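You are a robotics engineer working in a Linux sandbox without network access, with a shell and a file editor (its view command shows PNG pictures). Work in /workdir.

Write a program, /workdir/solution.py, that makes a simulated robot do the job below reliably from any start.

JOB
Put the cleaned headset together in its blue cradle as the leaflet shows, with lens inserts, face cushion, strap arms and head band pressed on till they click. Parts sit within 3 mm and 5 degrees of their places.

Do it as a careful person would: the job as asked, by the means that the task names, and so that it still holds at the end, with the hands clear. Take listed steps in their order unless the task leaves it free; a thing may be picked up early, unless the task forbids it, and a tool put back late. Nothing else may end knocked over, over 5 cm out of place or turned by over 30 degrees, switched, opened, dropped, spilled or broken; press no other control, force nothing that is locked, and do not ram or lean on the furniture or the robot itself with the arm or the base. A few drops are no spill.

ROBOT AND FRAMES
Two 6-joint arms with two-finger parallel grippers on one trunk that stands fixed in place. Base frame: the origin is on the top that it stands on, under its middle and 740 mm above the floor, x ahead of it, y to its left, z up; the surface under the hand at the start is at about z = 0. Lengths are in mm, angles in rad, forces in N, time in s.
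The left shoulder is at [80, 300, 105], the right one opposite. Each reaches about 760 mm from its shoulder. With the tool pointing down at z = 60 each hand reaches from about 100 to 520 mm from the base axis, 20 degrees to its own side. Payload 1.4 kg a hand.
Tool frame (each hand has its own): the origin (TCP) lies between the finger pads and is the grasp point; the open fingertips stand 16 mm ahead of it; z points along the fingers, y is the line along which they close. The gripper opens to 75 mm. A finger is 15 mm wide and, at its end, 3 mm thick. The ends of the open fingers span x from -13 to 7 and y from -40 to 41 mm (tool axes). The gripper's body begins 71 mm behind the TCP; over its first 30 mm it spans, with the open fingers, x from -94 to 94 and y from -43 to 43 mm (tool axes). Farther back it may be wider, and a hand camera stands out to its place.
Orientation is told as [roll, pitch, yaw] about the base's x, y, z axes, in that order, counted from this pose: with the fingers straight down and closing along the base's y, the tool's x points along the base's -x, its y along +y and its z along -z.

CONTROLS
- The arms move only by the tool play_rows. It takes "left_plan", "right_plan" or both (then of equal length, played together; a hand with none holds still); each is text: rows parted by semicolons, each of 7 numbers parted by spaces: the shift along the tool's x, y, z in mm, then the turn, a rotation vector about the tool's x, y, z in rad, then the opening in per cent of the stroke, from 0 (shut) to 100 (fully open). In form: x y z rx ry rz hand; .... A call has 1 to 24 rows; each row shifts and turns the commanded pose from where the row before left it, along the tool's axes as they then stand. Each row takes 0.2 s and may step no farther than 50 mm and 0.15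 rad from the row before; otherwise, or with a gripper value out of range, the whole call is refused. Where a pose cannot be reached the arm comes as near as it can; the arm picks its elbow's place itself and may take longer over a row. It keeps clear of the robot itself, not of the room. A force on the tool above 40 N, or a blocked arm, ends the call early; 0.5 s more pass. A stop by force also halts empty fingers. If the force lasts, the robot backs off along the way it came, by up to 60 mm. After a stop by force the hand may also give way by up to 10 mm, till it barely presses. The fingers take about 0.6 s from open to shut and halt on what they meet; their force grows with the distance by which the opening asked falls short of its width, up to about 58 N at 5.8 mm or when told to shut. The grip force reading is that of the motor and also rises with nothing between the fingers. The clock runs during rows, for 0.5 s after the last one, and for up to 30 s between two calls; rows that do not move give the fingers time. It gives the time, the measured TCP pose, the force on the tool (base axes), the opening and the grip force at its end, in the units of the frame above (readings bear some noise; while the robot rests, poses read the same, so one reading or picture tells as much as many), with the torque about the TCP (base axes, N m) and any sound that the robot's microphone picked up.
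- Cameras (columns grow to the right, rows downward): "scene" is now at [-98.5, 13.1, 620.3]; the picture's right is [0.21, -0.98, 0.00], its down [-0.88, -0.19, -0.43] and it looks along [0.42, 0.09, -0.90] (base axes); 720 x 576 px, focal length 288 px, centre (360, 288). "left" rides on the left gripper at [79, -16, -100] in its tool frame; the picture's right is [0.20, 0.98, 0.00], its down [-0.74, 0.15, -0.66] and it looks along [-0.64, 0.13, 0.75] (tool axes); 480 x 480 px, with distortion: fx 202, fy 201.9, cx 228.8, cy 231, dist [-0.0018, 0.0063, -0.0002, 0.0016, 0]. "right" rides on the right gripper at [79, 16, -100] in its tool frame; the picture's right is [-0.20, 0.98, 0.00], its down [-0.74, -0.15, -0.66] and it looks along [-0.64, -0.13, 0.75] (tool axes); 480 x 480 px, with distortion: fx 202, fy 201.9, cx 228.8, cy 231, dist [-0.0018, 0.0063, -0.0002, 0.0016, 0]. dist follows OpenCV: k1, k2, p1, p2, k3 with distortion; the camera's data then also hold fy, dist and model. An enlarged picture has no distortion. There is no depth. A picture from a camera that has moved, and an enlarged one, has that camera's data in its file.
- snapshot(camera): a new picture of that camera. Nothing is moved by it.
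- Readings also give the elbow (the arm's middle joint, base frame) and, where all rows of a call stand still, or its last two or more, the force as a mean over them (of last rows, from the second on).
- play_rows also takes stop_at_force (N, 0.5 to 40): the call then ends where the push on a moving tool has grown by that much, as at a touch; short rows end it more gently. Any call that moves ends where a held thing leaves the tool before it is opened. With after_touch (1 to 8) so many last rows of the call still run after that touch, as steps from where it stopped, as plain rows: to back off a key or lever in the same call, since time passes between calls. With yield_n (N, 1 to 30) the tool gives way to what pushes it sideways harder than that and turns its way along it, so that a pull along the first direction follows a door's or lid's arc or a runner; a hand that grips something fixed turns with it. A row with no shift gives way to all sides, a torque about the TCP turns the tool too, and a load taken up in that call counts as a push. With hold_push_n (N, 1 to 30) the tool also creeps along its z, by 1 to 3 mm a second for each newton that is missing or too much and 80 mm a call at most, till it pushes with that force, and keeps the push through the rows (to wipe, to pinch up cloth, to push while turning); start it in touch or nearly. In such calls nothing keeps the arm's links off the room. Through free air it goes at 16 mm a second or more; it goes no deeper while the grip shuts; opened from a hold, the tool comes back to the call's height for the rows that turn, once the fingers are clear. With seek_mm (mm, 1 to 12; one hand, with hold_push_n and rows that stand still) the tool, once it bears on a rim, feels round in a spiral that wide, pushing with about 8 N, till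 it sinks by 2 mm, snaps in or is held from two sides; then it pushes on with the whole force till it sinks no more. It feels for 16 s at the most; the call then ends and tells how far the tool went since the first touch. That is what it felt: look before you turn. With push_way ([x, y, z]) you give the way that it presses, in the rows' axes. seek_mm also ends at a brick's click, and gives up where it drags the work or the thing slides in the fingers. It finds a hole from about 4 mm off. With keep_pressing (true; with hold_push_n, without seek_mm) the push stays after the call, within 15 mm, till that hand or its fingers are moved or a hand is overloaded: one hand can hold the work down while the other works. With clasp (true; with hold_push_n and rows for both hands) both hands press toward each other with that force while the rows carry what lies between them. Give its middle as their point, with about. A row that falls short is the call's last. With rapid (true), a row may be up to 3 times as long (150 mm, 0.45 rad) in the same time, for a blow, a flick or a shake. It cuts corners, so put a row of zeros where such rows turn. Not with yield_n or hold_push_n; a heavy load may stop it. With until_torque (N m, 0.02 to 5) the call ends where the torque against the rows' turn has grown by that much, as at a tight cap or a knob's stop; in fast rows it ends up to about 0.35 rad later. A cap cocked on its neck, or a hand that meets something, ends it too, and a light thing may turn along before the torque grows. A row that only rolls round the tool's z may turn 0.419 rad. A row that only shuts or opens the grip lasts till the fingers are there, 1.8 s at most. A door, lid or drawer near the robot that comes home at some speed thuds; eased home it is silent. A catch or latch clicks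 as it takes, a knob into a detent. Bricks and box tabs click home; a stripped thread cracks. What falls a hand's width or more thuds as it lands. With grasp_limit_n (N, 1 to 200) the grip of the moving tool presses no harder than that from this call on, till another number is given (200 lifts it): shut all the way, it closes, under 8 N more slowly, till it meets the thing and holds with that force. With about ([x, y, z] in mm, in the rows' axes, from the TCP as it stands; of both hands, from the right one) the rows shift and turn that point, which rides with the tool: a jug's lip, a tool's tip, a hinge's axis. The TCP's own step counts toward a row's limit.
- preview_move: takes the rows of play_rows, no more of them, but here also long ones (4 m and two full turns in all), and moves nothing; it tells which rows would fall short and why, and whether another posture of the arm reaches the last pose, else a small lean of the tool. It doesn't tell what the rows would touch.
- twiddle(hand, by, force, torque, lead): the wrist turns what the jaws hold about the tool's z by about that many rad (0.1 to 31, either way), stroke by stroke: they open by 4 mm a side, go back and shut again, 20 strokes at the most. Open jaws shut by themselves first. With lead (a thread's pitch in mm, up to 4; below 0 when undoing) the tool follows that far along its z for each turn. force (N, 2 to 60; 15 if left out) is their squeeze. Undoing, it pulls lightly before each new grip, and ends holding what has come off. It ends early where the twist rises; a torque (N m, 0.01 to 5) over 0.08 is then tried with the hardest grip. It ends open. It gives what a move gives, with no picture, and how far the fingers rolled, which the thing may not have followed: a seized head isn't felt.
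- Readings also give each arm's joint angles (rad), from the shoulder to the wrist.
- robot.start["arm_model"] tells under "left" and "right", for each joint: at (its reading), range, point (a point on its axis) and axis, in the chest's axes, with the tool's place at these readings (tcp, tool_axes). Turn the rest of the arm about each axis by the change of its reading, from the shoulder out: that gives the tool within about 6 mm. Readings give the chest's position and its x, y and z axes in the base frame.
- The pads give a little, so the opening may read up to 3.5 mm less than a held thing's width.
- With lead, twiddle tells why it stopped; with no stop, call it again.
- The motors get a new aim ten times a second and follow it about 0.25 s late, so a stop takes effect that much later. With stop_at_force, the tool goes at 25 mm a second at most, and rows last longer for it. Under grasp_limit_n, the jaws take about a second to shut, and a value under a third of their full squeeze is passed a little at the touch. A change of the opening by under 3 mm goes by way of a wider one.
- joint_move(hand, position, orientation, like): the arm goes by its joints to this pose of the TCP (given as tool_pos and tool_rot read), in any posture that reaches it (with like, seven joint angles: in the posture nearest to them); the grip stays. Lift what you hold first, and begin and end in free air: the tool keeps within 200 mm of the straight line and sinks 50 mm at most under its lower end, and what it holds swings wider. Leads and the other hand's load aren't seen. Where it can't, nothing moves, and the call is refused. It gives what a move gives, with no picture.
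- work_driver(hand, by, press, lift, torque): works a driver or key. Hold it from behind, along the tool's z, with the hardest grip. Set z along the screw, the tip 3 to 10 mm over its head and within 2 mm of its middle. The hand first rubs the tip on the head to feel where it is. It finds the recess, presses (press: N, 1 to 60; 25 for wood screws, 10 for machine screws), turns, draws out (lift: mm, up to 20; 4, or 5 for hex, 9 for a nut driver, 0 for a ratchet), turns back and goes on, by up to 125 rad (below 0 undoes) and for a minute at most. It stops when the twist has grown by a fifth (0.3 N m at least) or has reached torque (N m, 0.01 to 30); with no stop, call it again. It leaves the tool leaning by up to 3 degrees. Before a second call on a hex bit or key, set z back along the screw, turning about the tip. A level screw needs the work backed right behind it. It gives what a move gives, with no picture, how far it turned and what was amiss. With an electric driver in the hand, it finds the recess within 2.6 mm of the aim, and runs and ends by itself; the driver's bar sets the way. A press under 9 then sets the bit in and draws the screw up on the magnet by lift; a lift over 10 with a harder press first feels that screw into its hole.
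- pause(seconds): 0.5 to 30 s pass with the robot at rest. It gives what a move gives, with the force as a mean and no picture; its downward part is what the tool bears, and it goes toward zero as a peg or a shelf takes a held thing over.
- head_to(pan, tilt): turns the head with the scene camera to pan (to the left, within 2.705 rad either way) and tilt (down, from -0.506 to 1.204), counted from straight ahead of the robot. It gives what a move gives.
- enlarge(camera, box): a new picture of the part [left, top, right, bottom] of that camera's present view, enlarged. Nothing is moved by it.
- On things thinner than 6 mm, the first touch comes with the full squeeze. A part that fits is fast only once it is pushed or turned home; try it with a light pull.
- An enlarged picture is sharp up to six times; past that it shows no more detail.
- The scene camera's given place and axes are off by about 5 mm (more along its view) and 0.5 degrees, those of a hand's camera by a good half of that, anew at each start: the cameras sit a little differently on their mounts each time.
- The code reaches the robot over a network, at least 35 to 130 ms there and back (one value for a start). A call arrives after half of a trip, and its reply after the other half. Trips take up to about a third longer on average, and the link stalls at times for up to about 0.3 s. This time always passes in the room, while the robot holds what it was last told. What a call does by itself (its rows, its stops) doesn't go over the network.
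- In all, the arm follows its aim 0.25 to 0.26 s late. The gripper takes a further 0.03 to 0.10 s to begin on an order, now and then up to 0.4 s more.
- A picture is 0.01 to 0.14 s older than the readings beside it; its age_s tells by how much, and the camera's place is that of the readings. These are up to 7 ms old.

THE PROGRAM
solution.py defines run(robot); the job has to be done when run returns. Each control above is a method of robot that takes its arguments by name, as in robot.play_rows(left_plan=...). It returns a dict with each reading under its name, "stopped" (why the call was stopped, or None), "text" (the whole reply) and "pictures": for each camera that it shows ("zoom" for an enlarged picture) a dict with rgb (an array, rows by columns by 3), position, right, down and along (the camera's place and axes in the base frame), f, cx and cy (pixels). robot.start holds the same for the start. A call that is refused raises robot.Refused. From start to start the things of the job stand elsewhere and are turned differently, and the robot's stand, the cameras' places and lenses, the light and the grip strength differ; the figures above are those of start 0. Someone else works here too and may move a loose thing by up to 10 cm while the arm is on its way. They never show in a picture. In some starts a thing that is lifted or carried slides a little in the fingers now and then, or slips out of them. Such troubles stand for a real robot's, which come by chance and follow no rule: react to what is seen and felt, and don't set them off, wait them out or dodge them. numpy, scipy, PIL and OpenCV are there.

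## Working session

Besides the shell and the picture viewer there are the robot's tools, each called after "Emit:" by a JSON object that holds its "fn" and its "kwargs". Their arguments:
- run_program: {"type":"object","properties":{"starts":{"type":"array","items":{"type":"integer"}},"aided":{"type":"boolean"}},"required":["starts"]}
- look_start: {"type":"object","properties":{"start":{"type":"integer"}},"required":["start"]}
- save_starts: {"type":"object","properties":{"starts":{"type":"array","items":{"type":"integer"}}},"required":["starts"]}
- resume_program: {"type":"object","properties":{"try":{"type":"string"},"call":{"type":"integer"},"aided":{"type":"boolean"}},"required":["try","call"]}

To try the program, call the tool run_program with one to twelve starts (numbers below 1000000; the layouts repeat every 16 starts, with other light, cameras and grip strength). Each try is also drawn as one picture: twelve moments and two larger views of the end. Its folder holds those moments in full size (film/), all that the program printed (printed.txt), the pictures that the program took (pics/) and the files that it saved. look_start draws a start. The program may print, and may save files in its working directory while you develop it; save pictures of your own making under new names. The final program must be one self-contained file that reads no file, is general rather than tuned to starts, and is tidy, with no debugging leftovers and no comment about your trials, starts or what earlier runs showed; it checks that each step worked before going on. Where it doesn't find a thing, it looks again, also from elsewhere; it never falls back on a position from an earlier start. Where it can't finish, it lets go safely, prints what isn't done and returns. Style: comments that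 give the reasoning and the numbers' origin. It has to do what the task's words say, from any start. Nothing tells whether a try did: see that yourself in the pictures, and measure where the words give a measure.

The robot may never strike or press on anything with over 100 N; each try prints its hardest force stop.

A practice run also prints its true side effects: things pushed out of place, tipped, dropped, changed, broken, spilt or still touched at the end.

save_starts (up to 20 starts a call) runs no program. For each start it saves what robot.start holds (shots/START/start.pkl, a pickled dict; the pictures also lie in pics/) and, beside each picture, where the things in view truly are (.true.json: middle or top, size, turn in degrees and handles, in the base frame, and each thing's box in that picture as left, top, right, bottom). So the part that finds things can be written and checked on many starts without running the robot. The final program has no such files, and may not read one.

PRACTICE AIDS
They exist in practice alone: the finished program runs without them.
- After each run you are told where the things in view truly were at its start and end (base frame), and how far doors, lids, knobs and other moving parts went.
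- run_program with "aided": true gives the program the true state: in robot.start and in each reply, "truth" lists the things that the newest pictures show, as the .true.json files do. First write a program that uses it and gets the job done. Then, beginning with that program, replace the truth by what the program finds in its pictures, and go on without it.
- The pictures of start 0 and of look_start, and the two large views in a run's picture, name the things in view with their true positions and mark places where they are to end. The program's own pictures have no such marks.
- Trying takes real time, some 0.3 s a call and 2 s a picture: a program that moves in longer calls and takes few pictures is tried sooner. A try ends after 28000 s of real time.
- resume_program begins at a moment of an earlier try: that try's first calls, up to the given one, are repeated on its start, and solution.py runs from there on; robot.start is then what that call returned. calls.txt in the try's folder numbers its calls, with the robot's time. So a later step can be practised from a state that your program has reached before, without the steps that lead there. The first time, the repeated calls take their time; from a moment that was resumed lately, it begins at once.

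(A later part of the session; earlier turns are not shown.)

```bash
cd /workdir && cat src/70_find.py src/75_scene.py
```

```text
# ---------------------------------------------------------------------------
# Finding: where in a picture a thing may be, by its colours and shape
# ---------------------------------------------------------------------------

CELL, RIM = 4, 35  # maps of the table have cells of 4 mm, and a rim of cells as wide as half the longest thing
TABLE = np.stack(np.meshgrid(*(np.arange(low - RIM * CELL, high + RIM * CELL, CELL)
                               for low, high in ((-40, 640), (-720, 720))), indexing="ij"), -1)  # all that is in reach
AROUND = {"orange": 41, "blue": 101, "black": 17, "grey": 11, "white": 17}  # cells: a few times a thing's thickness


def colours(view):
    """How much each pixel looks like each material, from 0 to 1.

    Colours are ratios to the table's wood, which cancels the light and the camera's cast. In logarithms,
    red over green is +0.4 on the lens rings and -0.5 on the cradle; blue over red is +0.6 on all grey
    things; brightness is -0.6 on the cushion, about 0 on the spacer and +0.3 or more on straps and band.
    """
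    def ramp(values, none, full):
        return np.clip((values - none) / (full - none), 0, 1)

    r, g, b = np.log(view.smooth + 8).transpose(2, 0, 1)
    tones = np.array([r - g, b - r, (r + g + b) / 3])
    wood = tones[1] <= max(-0.2, tones[1].min())
    red, blue, light = tones - np.median(tones[:, wood], axis=1)[:, None, None]
    cradle = ramp(red, -0.3, -0.42) * ramp(blue, 0.6, 0.9)
    grey = ramp(blue, 0.15, 0.5) * (1 - cradle)
    return {"orange": ramp(red, 0.1, 0.3), "blue": cradle, "black": grey * ramp(light, -0.1, -0.45),
            "grey": grey * ramp(light, -0.7, -0.4), "white": grey * ramp(light, -0.25, 0.15),
            "wood": ramp(np.abs(blue), 0.4, 0.25) * ramp(np.abs(red), 0.2, 0.1)}


def laid_flat(view, image, height):
    """An image of the view as a map of the level plane at this height; 0 where that is out of sight."""
    at = view.pixels(np.dstack([TABLE, np.full(TABLE.shape[:2], height)])) - 0.5
    return cv2.remap(np.float32(image), np.float32(np.clip(at, -9, 9999)), None, cv2.INTER_LINEAR)


def candidates(view, marks, covered):
    """The likeliest level poses of a thing with these marks, best first.

    The picture is laid flat at each height of the thing. A pose scores where its marks fall on their
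    colour more than their surroundings do. A thing in full sight scores 0.3 or more.
    """
    clear, likeness = 1 - cv2.dilate(view.mask(covered, True), np.ones((5, 5), np.uint8)), colours(view)
    reach = max(norm(points[:, :2]).max() for _, points in marks)
    yaws = np.arange(0, 2 * np.pi, 1.5 * CELL / reach)
    rows, columns = np.array(TABLE.shape[:2]) - 2 * RIM
    scores = np.zeros((len(yaws), rows, columns), np.float32)
    for colour, points in marks:
        heights, around = np.round(points[:, 2] / 6) * 6, (AROUND[colour],) * 2
        for z in set(heights):
            value, seen = laid_flat(view, likeness[colour] * clear, z), laid_flat(view, clear, z)
            layer = (value - seen * cv2.blur(value, around) / (cv2.blur(seen, around) + 0.01)) / len(points) / len(marks)
            for score, yaw in zip(scores, yaws):
                for i, j, _ in np.round(apply(pose(turn=yaw * Z), points[heights == z]) / CELL).astype(int) + RIM:
                    score += layer[i:i + rows, j:j + columns]
    best, found = scores.max(0), []
    while len(found) < 4 and best.max() > 0.15:
        i, j = np.unravel_index(best.argmax(), best.shape)
        found.append((best[i, j], pose([*TABLE[i + RIM, j + RIM], 0], yaws[scores[:, i, j].argmax()] * Z)))
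        best[max(i - 9, 0):i + 10, max(j - 9, 0):j + 10] = 0
    return found


# ---------------------------------------------------------------------------
# The scene: what is known to be where, and the looks that tell it
# ---------------------------------------------------------------------------

GOOD = 0.65  # share of an outline on edges: a right fit has 0.8 or more, a wrong one 0.55 or less
EXPOSED = 0.5  # with less of a thing in sight, a fit proves nothing


class Scene:
    """An eye is an arm, for the camera on its hand, or None for the head's."""

    def __init__(self, robot):
        self.robot = robot
        self.arms = [Arm(robot, side) for side in SIDES]
        self.head = Frame(np.eye(4), Frame(camera_pose(robot.start["pictures"]["scene"])))
        plate = cradle_shape().surface(200)
        self.cradle = Thing("cradle", cradle_shape(), None,
                            [("blue", plate[(np.abs(plate[:, :2]) > [88, 50]).any(1)]),
                             ("black", level(rounded(68, 34, 20, 6), PLATE))], (0, np.pi))
        self.visor = Thing("headset visor", visor_shape(), self.cradle)
        self.leaflet, self.rack = Thing("leaflet", leaflet_shape(12)), Thing("slotted block", rack_shape())
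        self.parts = make_parts(self.visor)
        self.known = []
        self.bare = np.zeros(TABLE.shape[:2], bool)  # where the head has seen bare wood

    def group(self, thing):
        """A thing with all that rides on it."""
        return [other for other in [self.cradle, self.visor, self.rack] + self.parts if thing in other.lineage()]

    def loose(self):
        return [thing for thing in self.known if thing.parent is None and thing not in (self.cradle, self.leaflet)]

    def missing(self):
        """Large and tall parts come first: once found they are masked, and no smaller one is taken for them."""
        return [part for part in self.parts[::-1] if part not in self.known]

    def forget(self, part):
        self.known = [thing for thing in self.known if thing is not part]
        part.ride(None)
        part.last_seen = part.world[:2, 3]

    def taken(self, part, T):
        """Whether another part of the same kind is at this pose already."""
        return any(other.name == part.name and other is not part and norm(other.world[:3, 3] - T[:3, 3]) < 35
                   for other in self.known)

    def free_seats(self, part):
        return [seat for seat in part.seats if not self.taken(part, seat.world)]

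    def perches(self, part):
        """Where a part can stand off the table: on the catch of a free seat, and a strap in a free slot."""
        places = [Place(raised(seat.local, 2), seat.parent, seat.entry - 2) for seat in part.seats]
        if part.name == "strap arm" and self.rack in self.known:
            places += [Place(pose(slot), self.rack, 22) for slot in SLOTS]
        return [place for place in places if not self.taken(part, place.world)]

    def play(self, thing, doubt):
        """How a loose thing may differ from where it was seen. On a perch it can also lean and sit higher."""
        turn = max(doubt / 60, 0.04)
        if thing.corners()[:, 2].min() > 4:
            return spread(np.array([doubt, doubt, 1]), np.array([0.05, 0.05, turn]))
        return level_spread(thing, doubt, turn)

    def view(self, eye, things=(), margin=0):
        """A picture, enlarged round these things with a margin in mm."""
        name, camera = (eye.side, eye.camera) if eye else ("scene", self.head)
        plain = View(self.robot.start["pictures"][name], camera)
        low, high = np.zeros(2), plain.size
        if things:
            points = np.vstack([thing.corners() for thing in things])
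            pixels = np.clip(plain.pixels(points), 0, plain.size)
            margin *= plain.f / norm(points.mean(0) - camera.world[:3, 3])
            # Keep the picture's own proportions, and enlarge no more than five times.
            half = plain.size * np.clip((np.ptp(pixels, axis=0) / 2 + margin) / plain.size, 0.1, 0.5).max()
            middle = np.clip((pixels.min(0) + pixels.max(0)) / 2, half, plain.size - half)
            low, high = middle - half, middle + half
        reply = self.robot.enlarge(camera=name, box=[int(round(v)) for v in (*low, *high)])
        for arm in self.arms:
            arm.listen(reply)
        spheres = np.vstack([BODY - [0, 0, 0, 24]] + [arm.spheres() + [0, 0, 0, 4] for arm in self.arms if arm is not eye])
        return View(reply["pictures"]["zoom"], camera, self.known + ([eye.gripper] if eye else []), spheres)

    def calibrate(self, arm):
        """Find where the hand's camera really sits, from the open fingers in its picture."""
        pairs = [(self.view(arm), arm.gripper)]
        Fit({arm.camera: spread(2.5, 0.005)}).rough(pairs).fine(pairs)

    # ----- finding things

    def confirm(self, eye, thing, guesses, doubt):
        """Try these poses on an enlarged picture and keep the best. Tells whether one fits, or None if it is hidden."""
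        shapes, before = self.group(thing), thing.local
        thing.local = guesses[0]
        view = self.view(eye, shapes, 15 + 2 * doubt)
        view.things += [shape for shape in shapes if shape not in view.things]
        pairs, results = [(view, shape) for shape in shapes], []
        riders = {shape: self.play(shape, 1) for shape in shapes[1:] if shape in self.parts}  # straps rattle in the rack
        for guess in guesses if view.exposure(thing) > EXPOSED else []:
            thing.local = guess
            free = {thing: self.play(thing, doubt)}
            if eye:
                free[eye.tool] = spread(4, 0.015)
            elif thing is self.cradle:  # its known size and level plate also tell the head's true height and tilt
                free[self.head] = spread(np.array([4, 4, 8]), 0.008)
            fit = Fit({**free, **riders})
            Fit(free).rough(pairs, view.things)
            for rider, play in riders.items():
                Fit({rider: play}).rough([(view, rider)], view.things)
            fit.fine(pairs)
            sound = view.exposure(thing) > EXPOSED - 0.1 and all(
                fit.share([(view, shape)]) > 0.4 and not self.taken(shape, shape.world) for shape in shapes)
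            results.append((fit.share(pairs) * sound, fit.poses()))
            fit.restore()
        thing.local = before
        if not results:
            return None
        share, poses = max(results, key=lambda result: result[0])
        if share > GOOD:
            fit.restore(poses)
            self.known += [shape for shape in shapes if shape not in self.known]
            for shape in shapes:  # a hand's camera may point 2 degrees wrong
                shape.doubt = max(2, 0.035 * norm(shape.world[:3, 3] - eye.camera.world[:3, 3])) if eye else 2
            if eye:
                eye.trust_sight()
        return bool(share > GOOD)

    def search(self, eye, view, thing):
        """Try the four places on the table where the picture looks most like the thing."""
        covered = self.known + ([eye.gripper] if eye else [])
        found = [(score, T, rest) for rest in thing.rests for score, T in candidates(
            view, [(colour, apply(rest, points)) for colour, points in thing.marks], covered)]
        return any(self.confirm(eye, thing, [T @ pose(turn=a * Z) @ rest for a in thing.mixups], 8)
                   for _, T, rest in sorted(found, key=lambda one: -one[0])[:4])

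    def search_rack(self, eye, view):
        """The rack is of the table's own wood, so it is found by the missing straps that stand in it."""
        straps = [part for part in self.missing() if part.name == "strap arm"]
        for strap, slot in zip(straps, SLOTS):
            strap.parent, strap.local = self.rack, pose(slot)
        self.rack.marks = [(colour, apply(strap.local, points)) for strap in straps for colour, points in strap.marks]
        self.rack.mixups = np.arange(12) * np.pi / 6 if len(straps) == 1 else (0,)
        found = self.search(eye, view, self.rack)
        for strap in straps:
            strap.ride(None)
        return found

    def look_round(self, eye):
        """Search one picture for all that is missing."""
        view = self.view(eye)
        if not eye:
            self.bare |= laid_flat(view, colours(view)["wood"], 0) > 0.5
        if self.cradle not in self.known:  # it comes first, since the head is set right on it
            if eye or not self.search(eye, view, self.cradle):
                return
            self.find_leaflet(view)
        for part in self.missing():
            near = [place for place in self.perches(part) if norm(place.world[:2, 3] - part.last_seen) < 120]
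            if not (part in self.known or any(self.confirm(eye, part, [place.world], 3) for place in near)
                    or part.name == "strap arm" and self.search_rack(eye, view)):
                self.search(eye, view, part)

    def find_leaflet(self, view):
        """The leaflet stands behind the cradle and faces the same way.

        It is kept with a margin, so that no strip of its white is left unmasked to pass for a strap.
        """
        sheet = Thing("leaflet", leaflet_shape())
        sheet.local, pairs = self.cradle.world @ pose(190 * Y), [(view, sheet)]
        Fit({sheet: spread(np.array([55, 28, 0.1]), np.array([0.002, 0.002, 0.05]))}).rough(pairs).fine(pairs)
        self.leaflet.local = sheet.local
        self.known.append(self.leaflet)

    def review(self):
        """See whether the loose parts are still where they were: someone else works here too."""
        for thing in self.loose():
            if thing is not self.rack and self.confirm(None, thing, [thing.local], 3) is False:
                self.forget(thing)

    # ----- measuring a hand against the things

    def feel(self, arm, view=None):
        """Measure how the held part lies in the fingers, from a picture of its own unless one is given.

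        It can slide along the pads and turn about their axis, but mostly it stays put. So that an edge
        behind it is not taken for a slide, a new pose has to fit clearly better than the old one.
        """
        part = arm.held
        pairs, results = [(view or self.view(arm, [part], 20), part)], []
        for slide, handicap in ((0.1, 0 if view else 0.1), (1.5, 0.05), (6, 0.1)):
            if results and max(results)[0] > 0.93 - handicap:
                break
            play = spread(np.array([slide, min(slide, 1), slide]), np.minimum(slide / 50, [0.025, 1, 0.025]),
                          inv(part.local) @ pose(PAD))
            fit = Fit({part: play}).rough(pairs, [arm.gripper]).fine(pairs)
            results.append((fit.share(pairs) - handicap, slide, fit.share(pairs), part.local))
            fit.restore()
        *_, share, lie = max(results)
        if share < GOOD:
            raise Setback(f"the {part.name} cannot be made out in the fingers")
        part.local = lie

    def sight(self, arm, target, doubt, cross=False):
        """Correct the hand's pose, doubtful by so many mm, from the target and its neighbours in the hand's picture.

        With cross, or if the hand sees little of the target, the head's picture of the held part counts too.
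        """
        shapes, held = self.group(target), [arm.held] if arm.held else []
        margin = 12 + 3 * max(doubt, target.doubt)
        near = self.view(arm, shapes + held, margin)
        fars = [self.view(None, shapes + held, margin)] if held and (cross or near.exposure(target) < 0.2) else []
        if held:
            self.feel(arm, near)
        around = [thing for thing in self.known if thing not in held + [self.leaflet] and near.exposure(thing) > 0.05]
        telling = [(near, thing) for thing in around] + [(far, arm.held) for far in fars]  # these move with the hand
        pairs = telling + [(far, shape) for far in fars for shape in shapes]
        free = {thing: self.play(thing, thing.doubt) for thing in around if thing in self.loose()}
        free[self.visor] = level_spread(self.visor, 0.2, 0.003)  # it has a little play in the cradle
        free[self.head] = spread(0.3, 0.0005)
        if fars:
            pairs.append((near, arm.held))
            free[arm.held] = spread(0.3, 0.004)
        for slack in (doubt, 2 * doubt + 2):
            tool = {arm.tool: spread(slack, slack / 250)}
            fit = Fit({**tool, **free})
            Fit(tool).rough(telling, held + [arm.gripper])
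            if target in free:
                Fit({target: self.play(target, max(slack, target.doubt))}).rough([(near, target)], near.things)
            if fit.fine(pairs).share([pair for pair in telling if pair[1] in shapes + held]) > GOOD:
                target.doubt = 2
                return arm.trust_sight()
            fit.restore()
        if target in self.parts:
            self.forget(target)
        raise Setback(f"the {target.name} is not seen where it should be")
```

```bash
cd /workdir && cat src/77_plan.py dev/hooks.py dev/drop.py dev/sum.sh; cat /tmp/want.py
```

```text
# ---------------------------------------------------------------------------
# Planning: which arm, which grasp, which way
# ---------------------------------------------------------------------------

WALL = 380  # the wall stands farther than this behind the visor
BACK_OFF = pose(-35 * Z)  # from a grasp to where the fingers are clear of the part
LIFT = 28  # takes a strap out of its slot, which is 22 mm deep
FOLDED = np.array([-0.45, 1.9, 1.3, np.pi / 2, 0])  # an arm without its first joint; the hand is then 175 mm up
STOOPED = np.array([-0.6, 1.97, 1.45, np.pi / 2, 0])  # as high, but its camera sees the table round the arm's own foot
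PARKED = np.r_[-0.25, FOLDED]
LOOKOUTS = ([np.r_[first, FOLDED] for first in (0.7, -1.1)] + [np.r_[first, STOOPED] for first in (-0.9, 0, 0.9)]
            + [np.r_[first, FOLDED] for first in (0.2, -0.7)])
DETOUR = 9  # the cost of setting a part down on the way, against that of an awkward grasp


def lifted(q, by):
    """The arm swung up at the shoulder, which unlike a straight lift never runs the wrist into its stop."""
    return q - [0, by, 0, 0, 0, 0]


class Room:
    """What an arm has to keep clear of, with the other arm parked or where it is."""

    def __init__(self, scene, arm, without=None, parked=False):
        other = scene.arms[arm is scene.arms[0]]
        self.arm, self.side = arm, arm.side
        spheres = arm_spheres(other.side, PARKED if parked else other.q, other.load())
        self.robot = np.vstack([BODY, spheres + [0, 0, 0, 25]])
        self.to_cradle = inv(scene.cradle.world)
        self.headset = np.vstack([apply(thing.world, thing.cloud[::40]) for thing in scene.group(scene.cradle)])
        self.tree = cKDTree(np.vstack([apply(thing.world, thing.cloud) for thing in scene.known if thing is not without]))

    def gaps(self, spheres):
        """Each sphere's distance from the nearest thing. The links come first, as from arm_spheres."""
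        centres = spheres[..., :3]
        robot = norm(centres[..., None, :] - self.robot[:, :3]) - self.robot[:, 3]
        robot[..., :len(LINKS), :len(FEET)] = np.inf  # the links stand on a foot
        return np.minimum.reduce([self.tree.query(centres, distance_upper_bound=100)[0], centres[..., 2], robot.min(-1),
                                  WALL - apply(self.to_cradle, centres)[..., 1]]) - spheres[..., 3]

    def handling(self, place, turn, grasp, margin=0.06):
        """How awkward it is to take up or put down a part at a place; inf if it cannot be done.

        Joints near their ends count, and things near the arm. The margin in rad is for the bias
        that is yet to be seen and for the command's lead.
        """
        tool = place.world @ turn @ grasp.tool
        qs = [inverse(self.side, T) for T in (tool, tool @ BACK_OFF, raised(tool, place.entry + 8))]
        tightest = min(leeway(q - self.arm.bias) for q in qs)
        if tightest < margin:
            return np.inf
        hand = hand_spheres(self.side, grasp.width + 6)
        spheres = np.array([arm_spheres(self.side, q, hand) for q in qs])
        gaps = self.gaps(spheres)
        if gaps.min() < 0:
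            return np.inf
        # The fingertips are placed by sight; farther from them an error of angle adds up.
        wanted = np.minimum(1.5 + 0.12 * norm(spheres[0, :, :3] - apply(tool, PAD)), 30)
        strain = max(0, 0.25 - tightest) * 12 + max(0, (wanted - gaps).max()) / 3
        if place.parent:  # a seat is found by sight, so the hand's camera has to see enough of the headset
            seen = apply(inv(raised(tool, place.entry) @ self.arm.camera.local), self.headset)
            strain += max(0, 4 - 16 * np.mean(np.abs(seen[:, :2]).max(1) < 1.05 * seen[:, 2]))
        return strain

    def best_turn(self, part, place, grasp, margin=0.06):
        return min(((self.handling(place, turn, grasp, margin), turn) for turn in part.turns), key=lambda one: one[0])

    def route(self, start, goal):
        """Joint angles from start to goal: the shortest of some ways up, across and down that keeps 30 mm clear."""
        def folded(q, posture):
            return np.r_[q[0], posture, q[4:]]

        def tucked(q, posture):
            return np.r_[q[0], posture, np.pi / 2, 0]

        def travel(way):
            return norm(np.diff(way, axis=0) * LEVERS)

        postures = [(-0.1, 1.7, 1.25), (-0.45, 1.9, 1.3), (-0.3, 1.5, 1.35), (-0.7, 2.0, 1.2), (-0.7, 1.6, 1.35),
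                    (0.1, 1.2, 1.35), (-0.9, 2.3, 1.3)]
        ways = [[start, lifted(start, a), lifted(goal, b), goal] for a, b in itertools.product((0, 0.12, 0.3, 0.5), repeat=2)]
        ways += [[start, lifted(start, a), form(start, p), form(goal, p), lifted(goal, b), goal]
                 for a, b in itertools.product((0, 0.2), repeat=2) for p in postures for form in (folded, tucked)]
        hand = self.arm.load()
        ends = self.gaps(np.array([arm_spheres(self.side, q, hand) for q in (start, goal)]))
        best = (np.inf, None)
        for way in sorted(ways, key=lambda way: travel(way).sum()):
            if any(leeway(q) < min(0.06, leeway(start), leeway(goal)) for q in way):
                continue
            path = np.vstack([np.linspace(a, b, int(length / 22) + 2)[1:]
                              for a, b, length in zip(way, way[1:], travel(way)) if length > 0] + [goal])
            spheres = np.array([arm_spheres(self.side, q, hand) for q in np.vstack([start, path])])
            # Near its ends the path need only be as clear as they are.
            wanted = np.minimum.reduce([np.full(spheres.shape[:2], 30.0)]
                                       + [gap - 3 + 0.3 * norm(spheres[..., :3] - end[:, :3])
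                                          for gap, end in zip(ends, spheres[[0, -1]])])
            short = (wanted - self.gaps(spheres)).max()
            if short <= 0:
                return path
            if short < best[0]:
                best = (short, path)
        if best[0] > 18:
            raise Setback(f"{self.side} arm: no clear way")
        return best[1]


class Planner:
    def __init__(self, scene):
        self.scene = scene
        self.tries = collections.Counter()  # by arm and grasp, so that a second try is a different one

    def rooms(self, part):
        return {arm: Room(self.scene, arm, part, True) for arm in self.scene.arms}

    def options(self, part, place, rooms):
        """The strain of each arm and grasp that can handle the part at a place."""
        strains = {(arm, grasp): room.best_turn(part, place, grasp)[0] + (grasp.cost + self.tries[arm, grasp]) / 2
                   for arm, room in rooms.items() for grasp in part.holds}
        return {key: strain for key, strain in strains.items() if strain < np.inf}

    def direct(self, part):
        """For each free seat, the cost, arm and grasp of the best way to take the part straight there."""
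        rooms, plans = self.rooms(part), []
        takes = self.options(part, Place(part.world, None, LIFT - 8), rooms)
        for seat in self.scene.free_seats(part):
            puts = self.options(part, seat, rooms)
            plans.append(min([(takes[key] + puts[key], *key, seat) for key in takes if key in puts]
                             + [(DETOUR, None, None, seat)], key=lambda plan: plan[0]))
        return plans

    def plan(self, parts):
        """Which of these like parts to take, with which arm and grasp, and where to."""
        plans = []
        for part in parts:
            for cost, arm, grasp, seat in self.direct(part):
                before, part.local = part.local, seat.world
                # Other things being equal, the harder one goes first, while there is more room.
                cost += 1.01 * sum(self.direct(other)[0][0] for other in parts if other is not part)
                part.local = before
                plans.append((cost, part, arm, grasp, seat))
        _, part, arm, grasp, seat = min(plans, key=lambda plan: plan[0])
        if arm:
            return part, arm, grasp, seat
        takes = self.options(part, Place(part.world, None, LIFT - 8), self.rooms(part))
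        for arm, grasp in sorted(takes, key=takes.get)[:6]:
            with contextlib.suppress(Setback):
                return part, arm, grasp, self.stopover(part, arm, grasp)
        raise Setback(f"the {part.name} cannot be brought to its place")

    def stops(self, part):
        """Where a part can be set down for a new grip: on bare wood, and a strap also on its perches."""
        scene = self.scene
        # A gap in the wood as narrow as a part is the part itself, or its shadow; the known things are checked below.
        bare = cv2.morphologyEx(np.uint8(scene.bare), cv2.MORPH_CLOSE, np.ones((15, 15), np.uint8))
        inside = cv2.distanceTransform(bare, cv2.DIST_L2, 3) * CELL
        room, places = Room(scene, scene.arms[0], part, True), scene.perches(part) if part.name == "strap arm" else []
        yaws = np.arange(12 if len(part.turns) < 12 else 1) * np.pi / 6
        for x, y, yaw, rest in itertools.product(range(140, 480, 55), range(-495, 500, 55), yaws, part.rests):
            T = pose([x, y, 0], yaw * Z) @ rest
            points = apply(T, part.spheres[::4, :3])
            i, j = np.round((points[:, :2] - TABLE[0, 0]) / CELL).astype(int).T
            if (inside[i, j].min() > 30 and room.tree.query(points, distance_upper_bound=50)[0].min() > 30
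                    and (norm(points[:, None] - BODY[:, :3]) - BODY[:, 3]).min() > 20):
                places.append(Place(T))
        return places

    def stopover(self, part, arm, grasp):
        """The best place where this arm can set the part down so that either arm can take it on to a seat."""
        rooms, best = self.rooms(part), (np.inf, None)
        onward = sorted([(strain, *key) for seat in self.scene.free_seats(part)
                         for key, strain in self.options(part, seat, rooms).items()], key=lambda one: one[0])[:8]
        for stop in self.stops(part):
            cost = norm(stop.world[:2, 3] - part.world[:2, 3]) / 300
            if cost < best[0]:
                cost += rooms[arm].best_turn(part, stop, grasp)[0]
            for strain, second_arm, second_grasp in onward:
                if cost + strain < best[0]:
                    again = rooms[second_arm].best_turn(part, Place(stop.world, None, LIFT - 8), second_grasp, 0.12)[0]
                    best = min(best, (cost + strain + again, stop), key=lambda one: one[0])
        if not best[1]:
            raise Setback(f"no place to set the {part.name} down")
        return best[1]




# ===== development hooks
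import pickle, time, os, builtins
np.set_printoptions(precision=1,suppress=True,linewidth=200)
DBG=dict(n=0,job=None,t0=time.time())
def overlay(view,things,k=1):
    im=cv2.resize((255*(view.rgb/255.)**0.7).astype(np.uint8),None,fx=k,fy=k,interpolation=cv2.INTER_CUBIC)
    for th in things:
        p,n=view.outline(th)
        if not len(p): continue
        px=view.pixels(apply(th.world,p));off,_=view.edges_across(px,n,3)
        for u,r in zip(px,np.abs(off).min(1)):
            cv2.circle(im,tuple(int(v*16) for v in u*k-0.5),10,(0,255,0) if r<1.2 else (255,0,0),-1,cv2.LINE_AA,4)
    return im
def tw(T): t=twist(T);return np.r_[t[:3],np.degrees(t[3:])]
def frames_of(sc):
    d=dict(head=sc.head,cradle=sc.cradle,visor=sc.visor,leaflet=sc.leaflet,rack=sc.rack)
    for i,p in enumerate(sc.parts): d[f'p{i}']=p
    for a in sc.arms: d[a.side]=a.tool;d[a.side+'cam']=a.camera;d[a.side+'grip']=a.gripper
    return d
def record(tag,pairs):
    sc=DBG['job'].scene;F=frames_of(sc);N={id(f):k for k,f in F.items()};views=list(dict.fromkeys(v for v,t in pairs));ids=[]
    for v in views:
        DBG['n']+=1;ids.append(DBG['n'])
        cv2.imwrite(f"o{DBG['n']:03d}.jpg",overlay(v,[t for u,t in pairs if u is v])[...,::-1],[1,85])
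    if not ids: return ids
    with open('views.pkl','ab') as f: pickle.dump(dict(n=ids[0],tag=tag,local={k:f.local for k,f in F.items()},parent={k:N.get(id(f.parent)) for k,f in F.items()},headgiven=sc.head.parent.local,known=[N[id(t)] for t in sc.known],
        arms={a.side:dict(motors=inverse(a.side,a.read_pose()),cmd=inverse(a.side,a.command),width=a.reading('width'),bias=a.bias) for a in sc.arms},
        views=[dict(png=cv2.imencode('.jpg',v.rgb,[1,97])[1],f=v.f,cx=v.centre[0],cy=v.centre[1],cam=N[id(v.camera)],spheres=v.spheres,things=[N.get(id(t)) for t in v.things],fitted=[N.get(id(t)) for u,t in pairs if u is v]) for v in views]),f)
    return ids
def clock(): return max(a.reply['clock'] for a in DBG['job'].scene.arms)
_init=Job.__init__
def init(self,robot): _init(self,robot);DBG['job']=self
Job.__init__=init
_fine=Fit.fine
def fine(self,pairs):
    _fine(self,pairs);DBG['fits'].append((self,pairs));return self
Fit.fine=fine;DBG['fits']=[]
def shares(fit,pairs):
    views=list(dict.fromkeys(v for v,t in pairs));things=list(dict.fromkeys(t for v,t in pairs))
    return ' '.join(t.name.split()[-1][:3]+'/'.join('%d'%(100*fit.share([(v,t)])) for v in views if (v,t) in fit.found) for t in things)
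def wrap(cls,name,report):
    old=getattr(cls,name)
    def new(self,*a,**k):
        n0=len(DBG['fits']);pre=report(self,a,None,None,None);res='FAIL'
        try:
            res=old(self,*a,**k);return res
        finally:
            report(self,a,DBG['fits'][n0:],pre,res)
            if name!='feel' or len(a)<2: del DBG['fits'][n0:]
    setattr(cls,name,new)
def r_sight(sc,a,fits,pre,res):
    arm=a[0]
    if fits is None: return arm.tool.local,arm.held.local if arm.held else None
    if not fits: return
    fit,pairs=fits[-1]
    if len(a)>2 and arm.held and len({v for v,t in pairs})<2:
        fit=Fit({Frame(np.eye(4)):spread(1,1)});pairs=list(dict.fromkeys(p for f,ps in fits for p in ps));_fine(fit,pairs)
    print('  sight' if len(a)>2 else '  feel',record('sight',pairs),'FAIL' if res=='FAIL' else '',len(fits),shares(fit,pairs),'|',tw(inv(pre[0])@arm.tool.local),tw(pose(-PAD)@arm.held.local@inv(pre[1])@pose(PAD)) if arm.held else '')
def r_feel(sc,a,fits,pre,res):
    if len(a)<2 or fits is None: return r_sight(sc,a,fits,pre,res)
def r_confirm(sc,a,fits,pre,res):
    if fits is None: return
    eye,thing,guesses,doubt=a
    if not fits: print('  confirm',thing.name,'hidden',guesses[0][:2,3]);return
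    if not res: keep=thing.local;thing.local=guesses[0]
    print('  confirm',record('confirm',fits[-1][1]),eye.side if eye else 'head',thing.name,res,[int(100*f.share(p)) for f,p in fits],tw(thing.world)[[0,1,2,5]],'from guess %.0f'%norm(thing.world[:2,3]-guesses[0][:2,3]))
    if not res: thing.local=keep
def r_plain(sc,a,fits,pre,res):
    if fits: print('  fit',record('plain',fits[-1][1]),shares(*fits[-1]),tw(inv(fits[-1][0].before[0])@fits[-1][0].frames[0].local))
wrap(Scene,'sight',r_sight);wrap(Scene,'feel',r_feel);wrap(Scene,'confirm',r_confirm);wrap(Scene,'calibrate',r_plain);wrap(Scene,'find_leaflet',r_plain)
def r_look(sc,a,fits,pre,res):
    if fits is None: print(' look_round',a[0].side if a[0] else 'head','for',[t.name for t in sc.missing()])
wrap(Scene,'look_round',r_look)
def r_plan(pl,a,fits,pre,res):
    if fits is not None and res!='FAIL':
        part,arm,grasp,place=res
        print('==',part.name,tw(part.world)[[0,1,5]],arm.side,'w',grasp.width,'lean %.0f'%np.degrees(np.arccos(-(part.world@grasp.tool)[2,2])),'seat' if place in part.seats else 'STOP',tw(place.world)[[0,1,2,5]],'t',clock(),'real %.0f'%(time.time()-DBG['t0']))
wrap(Planner,'plan',r_plan)
def r_pick(job,a,fits,pre,res):
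    if fits is not None and a[0].held: print(' held',a[0].reading('width'),'off plan',tw(pose(-PAD)@a[1].local@a[2].tool@pose(PAD)))
wrap(Job,'pick',r_pick)
def r_step(tag):
    def rep(job,a,fits,pre,res):
        if fits is not None and a[0].held: print(' '+tag,'FAIL' if res=='FAIL' else '','off',tw(inv(a[1].world)@a[0].held.world),'F',a[0].reading('force'),'clicks',a[0].latched,'t',clock())
    return rep
for nm in ('fit_on','press'): wrap(Job,nm,r_step(nm))
_miss=Job.miss
def miss(self,arm,goal): r=_miss(self,arm,goal);print('   miss %.1f %.1f'%r,'F',arm.reading('force'));return r
Job.miss=miss
_take=Arm.take_in
def take_in(self,r):
    _take(self,r)
    for k,v in r.items():
        if not k.startswith(('left','right','chest','head pan','stopped in','stops so')) and k not in('clock','text','truth','pictures') and v: print('  >>',r['clock'],k,v)
    for l in r['text'].split('\n'):
        if l.split(':')[0] not in r: print('  >>text',l)
Arm.take_in=take_in
_lower=Job.lower
def lower(self,arm,tool,depth):
    _lower(self,arm,tool,depth);print('   lowered to',(arm.tool.local-tool)[:3,3],'clicks',arm.latched)
Job.lower=lower
_listen=Arm.listen
def listen(self,r):
    if 'zoom' in r.get('pictures',{}) and self.side=='left':
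        if not DBG.get('keys'): DBG['keys']=1;print('zoom keys',list(r))
        if r.get('heard'): print('  >>zoom heard',r['heard'])
    _listen(self,r)
Arm.listen=listen
_run=run
def run(robot):
    import io,sys
    out=sys.stdout;log=open('log.txt','w',buffering=1);sys.stdout=log
    try: _run(robot)
    finally:
        sys.stdout=out;log.close()
        L=open('log.txt').read().split('\n')
        print('\n'.join(l[:110] for l in L if l and not l.startswith((' ','==','zoom'))),'| t',clock(),'real %.0f'%(time.time()-DBG['t0']))
_trim=Arm.trim
def trim(self,T,points,within,tries=6):
    r=_trim(self,T,points,within,tries)
    if r>within: print('   trim left',(apply(self.tool.local,points)-apply(T,points)).ravel(),'leeway %.2f'%leeway(self.q-self.bias))
    return r
Arm.trim=trim
_recover=Job.recover
def recover(self,setback):
    DBG['nf']=DBG.get('nf',0)+('not found' in str(setback))
    if DBG['nf']==1 and 'not found' in str(setback): raise setback
    _recover(self,setback)
Job.recover=recover


# ===== development: drop a part once, early in its carry
_follow=Arm.follow
DROP=dict(names=None,done=set())
def follow(self,path,free=True):
    if DROP['names'] is None:
        k=int(abs(self.robot.start['left_tool_pos'][0]*10+self.robot.start['right_tool_pos'][2]*10))
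        DROP['rng']=np.random.default_rng(k);DROP['names']=WANT_DROP[k%len(WANT_DROP)]
    p=self.held
    if p and p.name in DROP['names'] and p.name not in DROP['done'] and len(path)>7:
        DROP['done'].add(p.name);k=int(DROP['rng'].integers(4,min(12,len(path)-2)))
        _follow(self,path[:k],free);print('DROP',p.name,tw(p.world)[:3].round())
        self.opening=min(self.reading('width')+6,75);self.send([path[k]],rest=3);self.opening=0;self.send([],rest=4)
        raise Setback('the held thing left the tool')
    _follow(self,path,free)
Arm.follow=follow
#!/bin/sh
# sum.sh RUN : sounds and press forces by start
for d in /workdir/runs/$1_*; do echo "$(basename $d) snaps $(grep -c 'heard snap' $d/log.txt) pops $(grep -c 'heard pop' $d/log.txt) thuds $(grep -c 'thud' $d/log.txt) F $(grep '^ press' $d/log.txt | sed 's/.*F \[.*, \(.*\)\] clicks.*/\1/' | tr '\n' ' ') stops $(grep -c STOP $d/log.txt)"; done
WANT_DROP=[('strap arm','head band'),('head band',),('strap arm','head band')]
```

```bash
cd /workdir && cat src/40_fit.py; sed -n 1,73p src/10_poses.py
```

```text
# ---------------------------------------------------------------------------
# Measuring: the shapes' edges are laid on the edges in the pictures
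# ---------------------------------------------------------------------------


def camera_pose(picture):
    u, _, v = np.linalg.svd(np.c_[picture["right"], picture["down"], picture["along"]])
    T = pose(picture["position"])
    T[:3, :3] = u @ v
    return T


class View:
    """A picture, the frame of its camera, and the things and spheres that may block the sight."""

    def __init__(self, picture, camera, things=(), spheres=np.zeros((0, 4))):
        self.rgb, self.camera, self.things, self.spheres = picture["rgb"], camera, list(things), spheres
        self.smooth = cv2.GaussianBlur(self.rgb.astype(np.float32), (0, 0), 0.8)
        self.f, self.centre = picture["f"], np.array([picture["cx"], picture["cy"]])
        self.size, self.nearness = np.array(self.rgb.shape[1::-1]), {}

    def pixels(self, points):
        """Where points of the base frame show."""
        local = apply(inv(self.camera.world), points)
        return local[..., :2] / np.maximum(local[..., 2:], 1) * self.f + self.centre

    def behind_spheres(self, points):
        eye = self.camera.world[:3, 3]
        sight, centres = points - eye, self.spheres[:, :3] - eye
        along = sight / norm(sight)[:, None] @ centres.T
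        return (((centres ** 2).sum(1) - along ** 2 < self.spheres[:, 3] ** 2)
                & (along > 0) & (along < norm(sight)[:, None])).any(1)

    def outline(self, thing, gap=4):
        """The thing's edge points that nothing hides, in its own frame, and their normals."""
        to_camera = inv(self.camera.world)
        T = to_camera @ thing.world
        points, normals = thing.mesh.outline(T, gap / self.f)
        rays = points[:, :2] / points[:, 2:]
        pixels = rays * self.f + self.centre
        k = np.flatnonzero(((pixels > 3) & (pixels < self.size - 4)).all(1))
        k = k[thing.mesh.nearness(T, rays[k] + normals[k] * 0.3 / self.f) < 1 / (points[k, 2] - 0.8)]
        k = k[~self.behind_spheres(apply(self.camera.world, points[k]))]
        for other in self.things:
            if other is thing or not len(k):
                continue
            extent = self.pixels(other.corners())
            if (extent.min(0) > pixels[k].max(0)).any() or (extent.max(0) < pixels[k].min(0)).any():
                continue
            for aside in (-3, 3):  # an edge within 3 pixels of being hidden is left out too
                near = other.mesh.nearness(to_camera @ other.world, rays[k] + normals[k] * aside / self.f)
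                k = k[near < 1 / (points[k, 2] - 1.5)]
        return apply(inv(T), points[k]), normals[k]

    def edges_across(self, pixels, normals, reach):
        """The three strongest edges along each normal: their offsets in pixels and their contrast."""
        steps = np.arange(-reach - 2, reach + 3)
        profile = 0
        for aside in (-1.5, 0, 1.5):
            at = pixels[:, None] + aside * (normals[:, ::-1] * [-1, 1])[:, None] + steps[:, None] * normals[:, None]
            profile = profile + cv2.remap(self.smooth, (at - 0.5).astype(np.float32), None, cv2.INTER_LINEAR,
                                          borderMode=cv2.BORDER_REPLICATE) / 3
        slope = norm(profile[:, 2:] - profile[:, :-2])
        before, here, after = slope[:, :-2], slope[:, 1:-1], slope[:, 2:]
        light = (profile[:, 3:-1] + profile[:, 1:-3]).mean(2) / 2 + 40
        contrast = np.where((here > before) & (here >= after), here / light, 0)
        offsets = steps[2:-2] + 0.5 * (before - after) / np.minimum(before - 2 * here + after, -1e-6)
        best = np.argsort(-contrast, axis=1)[:, :3]
        contrast = np.take_along_axis(contrast, best, 1)
        return np.where(contrast > 0.06, np.take_along_axis(offsets, best, 1), 99), contrast  # 0.06: above the grain

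    def edge_nearness(self, covered):
        """By tolerance and for 8 directions, how near each pixel is to an edge; none count on the covered things."""
        if covered not in self.nearness:
            gx, gy = (cv2.Sobel(self.smooth, cv2.CV_32F, *way) / 4 for way in ((1, 0), (0, 1)))
            xx, yy, xy = (gx * gx).sum(2), (gy * gy).sum(2), (gx * gy).sum(2)
            angle = np.arctan2(2 * xy, xx - yy) / 2
            contrast = 1000 * np.sqrt(xx + yy) / (self.smooth.mean(2) + 40)
            edges = cv2.Canny(np.int16(contrast * np.cos(angle)), np.int16(contrast * np.sin(angle)), 55, 90, L2gradient=True) > 0
            edges &= cv2.dilate(self.mask(covered), np.ones((7, 7), np.uint8)) == 0
            distances = np.array([cv2.distanceTransform(np.uint8(~(edges & (np.cos(2 * (angle - a)) > 0.75))), cv2.DIST_L2, 3)
                                  for a in np.arange(8, dtype=np.float32) * np.pi / 8])
            self.nearness = {covered: {}}
            for tolerance in (8, 6, 4, 3, 2):
                near = 1 / (1 + (np.minimum(distances, 999) / tolerance) ** 2)
                near -= 0.7 * np.array([cv2.blur(m, (8 * tolerance,) * 2) for m in near])  # clutter earns nothing
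                near[:, [0, -1]] = near[:, :, [0, -1]] = 0
                self.nearness[covered][tolerance] = near
        return self.nearness[covered]

    def exposure(self, thing):
        """The share of a thing that is in the picture, and hidden by nothing but itself and what rides on it."""
        to_camera = inv(self.camera.world)
        points = apply(thing.world, thing.cloud[::len(thing.cloud) // 100])
        pixels, local = self.pixels(points), apply(to_camera, points)
        k = np.flatnonzero(((pixels > 0) & (pixels < self.size)).all(1) & ~self.behind_spheres(points))
        for other in self.things:
            if thing not in other.lineage():
                k = k[other.mesh.nearness(to_camera @ other.world, local[k, :2] / local[k, 2:]) < 1 / (local[k, 2] - 1.5)]
        return len(k) / len(points)

    def mask(self, things, arms=False):
        mask = np.zeros(self.rgb.shape[:2], np.uint8)
        if arms:
            coarse = np.stack(np.meshgrid(*(np.arange(2, end, 4) for end in self.size)), -1)
            far = apply(self.camera.world, 2000 * level((coarse.reshape(-1, 2) - self.centre) / self.f, 1))
            mask = cv2.resize(np.uint8(self.behind_spheres(far)).reshape(coarse.shape[:2]), mask.shape[::-1])
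        for thing in things:
            for triangle in np.clip(self.pixels(thing.corners()), -9999, 9999).astype(np.int32)[thing.mesh.faces]:
                cv2.fillConvexPoly(mask, triangle, 1)
        return mask


def spread(shift, turn, pivot=np.eye(4)):
    """The expected error of a pose: its six columns are the twists along and about the pivot's axes."""
    R, place = pivot[:3, :3], pivot[:3, 3]
    return np.block([[R, np.cross(place, R.T).T], [0 * R, R]]) * np.r_[shift * np.ones(3), turn * np.ones(3)]


def level_spread(thing, shift, turn):
    """For a thing that rests on the table: it slides and turns about the upright, and hardly more."""
    upright = inv(thing.world) @ pose(thing.corners().mean(0))
    return spread(np.array([shift, shift, 0.1]), np.array([0.002, 0.002, turn]), upright)


class Fit:
    """Least squares over some frames, each held to where it was by its expected error."""

    def __init__(self, free):
        self.frames = list(free)
        self.scale = block_diag(*free.values())  # the unknowns are counted in expected errors
        self.found = {}

    def poses(self):
        return [frame.local for frame in self.frames]

    def restore(self, poses=None):
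        for frame, T in zip(self.frames, poses or self.before):
            frame.local = T

    def shift(self, unknowns):
        self.restore([T @ pose(t[:3], t[3:]) for T, t in zip(self.poses(), (self.scale @ unknowns).reshape(-1, 6))])

    def slopes(self, view, thing, points, normals):
        """How far each point moves along its normal, in pixels, with each unknown."""
        camera = view.camera.world
        points = apply(thing.world, points)
        local = apply(inv(camera), points)
        pull = view.f / local[:, 2:] * np.c_[normals, -(normals * local[:, :2]).sum(1) / local[:, 2]] @ camera[:3, :3].T
        columns = []
        for frame in self.frames:
            sign = (frame in thing.lineage()) - (frame in view.camera.lineage())
            own = sign * pull @ frame.world[:3, :3]
            columns += [own, np.cross(apply(inv(frame.world), points), own)]
        return np.hstack(columns) @ self.scale

    def step(self, terms):
        """One Gauss-Newton step over (slopes, misses, weights) terms."""
        drift = np.concatenate([twist(inv(T) @ frame.local) for T, frame in zip(self.before, self.frames)])
        matrix, target = np.eye(len(drift)), -np.linalg.solve(self.scale, drift)
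        for slopes, misses, weights in terms:
            matrix += slopes.T * weights @ slopes
            target += slopes.T * weights @ misses
        self.shift(np.linalg.solve(matrix, target))

    def rough(self, pairs, covered=()):
        """Search the whole range of expected errors for the poses at which most outline points lie near an edge.

        Thousands of guesses are scored with a wide tolerance; the best 150 then each climb on their own
        as it narrows, so that a near miss on the wrong edges cannot crowd out the right fit.
        """
        rng, sights = np.random.default_rng(0), []
        for view in dict.fromkeys(view for view, _ in pairs):
            outlines = [(thing, *view.outline(thing)) for seen_in, thing in pairs if seen_in is view]
            pixels = np.vstack([view.pixels(apply(thing.world, points)) for thing, points, _ in outlines])
            if len(pixels) < 20:
                continue
            few = np.unique(np.linspace(0, len(pixels) - 1, 200).astype(int))
            normals = np.vstack([normals for _, _, normals in outlines])[few]
            slopes = [np.vstack([self.slopes(view, thing, points, np.tile(way, (len(points), 1)))
                                 for thing, points, _ in outlines])[few] for way in np.eye(2)]
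            ways = np.round(np.arctan2(normals[:, 1], normals[:, 0]) * 8 / np.pi).astype(int) % 8
            hidden = tuple(thing for thing in covered if thing in view.things and (view, thing) not in pairs)
            sights.append((view, hidden, pixels[few].T.astype(np.float32), np.float32(slopes), ways))
        if not sights:
            return self
        stacked = np.vstack([np.vstack(slopes) for _, _, _, slopes, _ in sights])
        gains, directions = np.linalg.eigh(stacked.T @ stacked * 2 / len(stacked))  # pixels squared, by direction
        guesses = 1.3 * rng.standard_normal((6000, 1, len(gains)))
        guesses[0] = 0
        for tolerance in (8, 8, 6, 4, 4, 3, 2, 2):
            scores = -0.5 * (guesses ** 2).sum(-1)
            for view, hidden, pixels, slopes, ways in sights:
                x, y = (np.clip(at + guesses.astype(np.float32) @ slope.T, 0, end - 1).astype(np.int32)
                        for at, slope, end in zip(pixels, slopes, view.size))
                scores += 0.25 * view.edge_nearness(hidden)[tolerance][ways, y, x].sum(-1)
            best = guesses[np.arange(len(guesses)), scores.argmax(1)][np.argsort(-scores.max(1))[:150]]
            strides = np.minimum(0.6 * tolerance / np.sqrt(np.abs(gains) + 1), 0.4)
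            steps = rng.standard_normal((len(best), 30, len(gains))) * strides
            steps[:, 0] = 0
            guesses = best[:, None] + steps @ directions.T
        self.shift(best[0])
        return self

    def fine(self, pairs):
        """Fit (view, thing) pairs, with a reach and a tolerance in pixels that narrow from round to round."""
        for reach, tolerance in ((8, 4), (6, 2), (4, 1.2), (3, 0.8)):
            matches = []
            for view, thing in pairs:
                points, normals = view.outline(thing)
                self.found[view, thing] = np.zeros(0)
                if len(points):
                    pixels = view.pixels(apply(thing.world, points))
                    matches.append((view, thing, points, normals, pixels, *view.edges_across(pixels, normals, reach)))
            for _ in range(4):
                terms = []
                for view, thing, points, normals, pixels, offsets, contrast in matches:
                    misses = offsets - ((view.pixels(apply(thing.world, points)) - pixels) * normals).sum(1)[:, None]
                    weights = contrast / (contrast + 0.15) / (1 + (misses / tolerance) ** 2) ** 2
                    best = np.arange(len(points)), weights.argmax(1)
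                    self.found[view, thing] = misses[best]
                    # Neighbouring points err together, so each counts for less than its own precision;
                    # and a thing that fits badly is probably hidden, so its few matches are chance.
                    credit = 0.5 * np.mean(np.abs(misses[best]) < 2 * tolerance) ** 2
                    terms.append((self.slopes(view, thing, points, normals), misses[best], credit * weights[best] / tolerance))
                self.step(terms)
        return self

    def share(self, pairs):
        """The share of the outline in these (view, thing) pairs that lies on an edge; 0 if hardly any is in sight."""
        misses = np.concatenate([self.found[pair] for pair in pairs if pair in self.found] + [[]])
        return np.mean(np.abs(misses) < 1.5) if len(misses) >= 25 else 0.0


import collections
import contextlib
import itertools

import cv2
import numpy as np
from scipy.linalg import block_diag
from scipy.spatial import cKDTree
from scipy.spatial.transform import Rotation

# ---------------------------------------------------------------------------
# Poses: 4 x 4 matrices, lengths in mm, angles in rad
# ---------------------------------------------------------------------------

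X, Y, Z = np.eye(3)
DOWN = np.diag([-1.0, 1, -1, 1])  # the tool at orientation [0, 0, 0]


def pose(place=(0, 0, 0), turn=(0, 0, 0)):
    """A pose from a place and a rotation vector."""
    T = np.eye(4)
    T[:3, :3] = cv2.Rodrigues(np.asarray(turn, float))[0]
    T[:3, 3] = place
    return T


def twist(T):
    """The place and the rotation vector of a pose, as six numbers."""
    return np.r_[T[:3, 3], Rotation.from_matrix(T[:3, :3]).as_rotvec()]


def inv(T):
    back = np.eye(4)
    back[:3, :3] = T[:3, :3].T
    back[:3, 3] = -T[:3, 3] @ T[:3, :3]
    return back


def apply(T, points):
    return np.asarray(points, float) @ T[:3, :3].T + T[:3, 3]


def raised(T, height):
    return pose(height * Z) @ T


def heading(T):
    return np.arctan2(T[1, 0], T[0, 0])


def norm(v):
    return np.linalg.norm(v, axis=-1)


class Frame:
    """A pose that rides on another one (on the base frame if there is none)."""

    def __init__(self, local, parent=None):
        self.local, self.parent = local, parent

    @property
    def world(self):
        return self.parent.world @ self.local if self.parent else self.local

    def lineage(self):
        return [self] + (self.parent.lineage() if self.parent else [])

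    def ride(self, parent):
        """Change the parent without moving."""
        self.local = inv(parent.world) @ self.world if parent else self.world
        self.parent = parent
```

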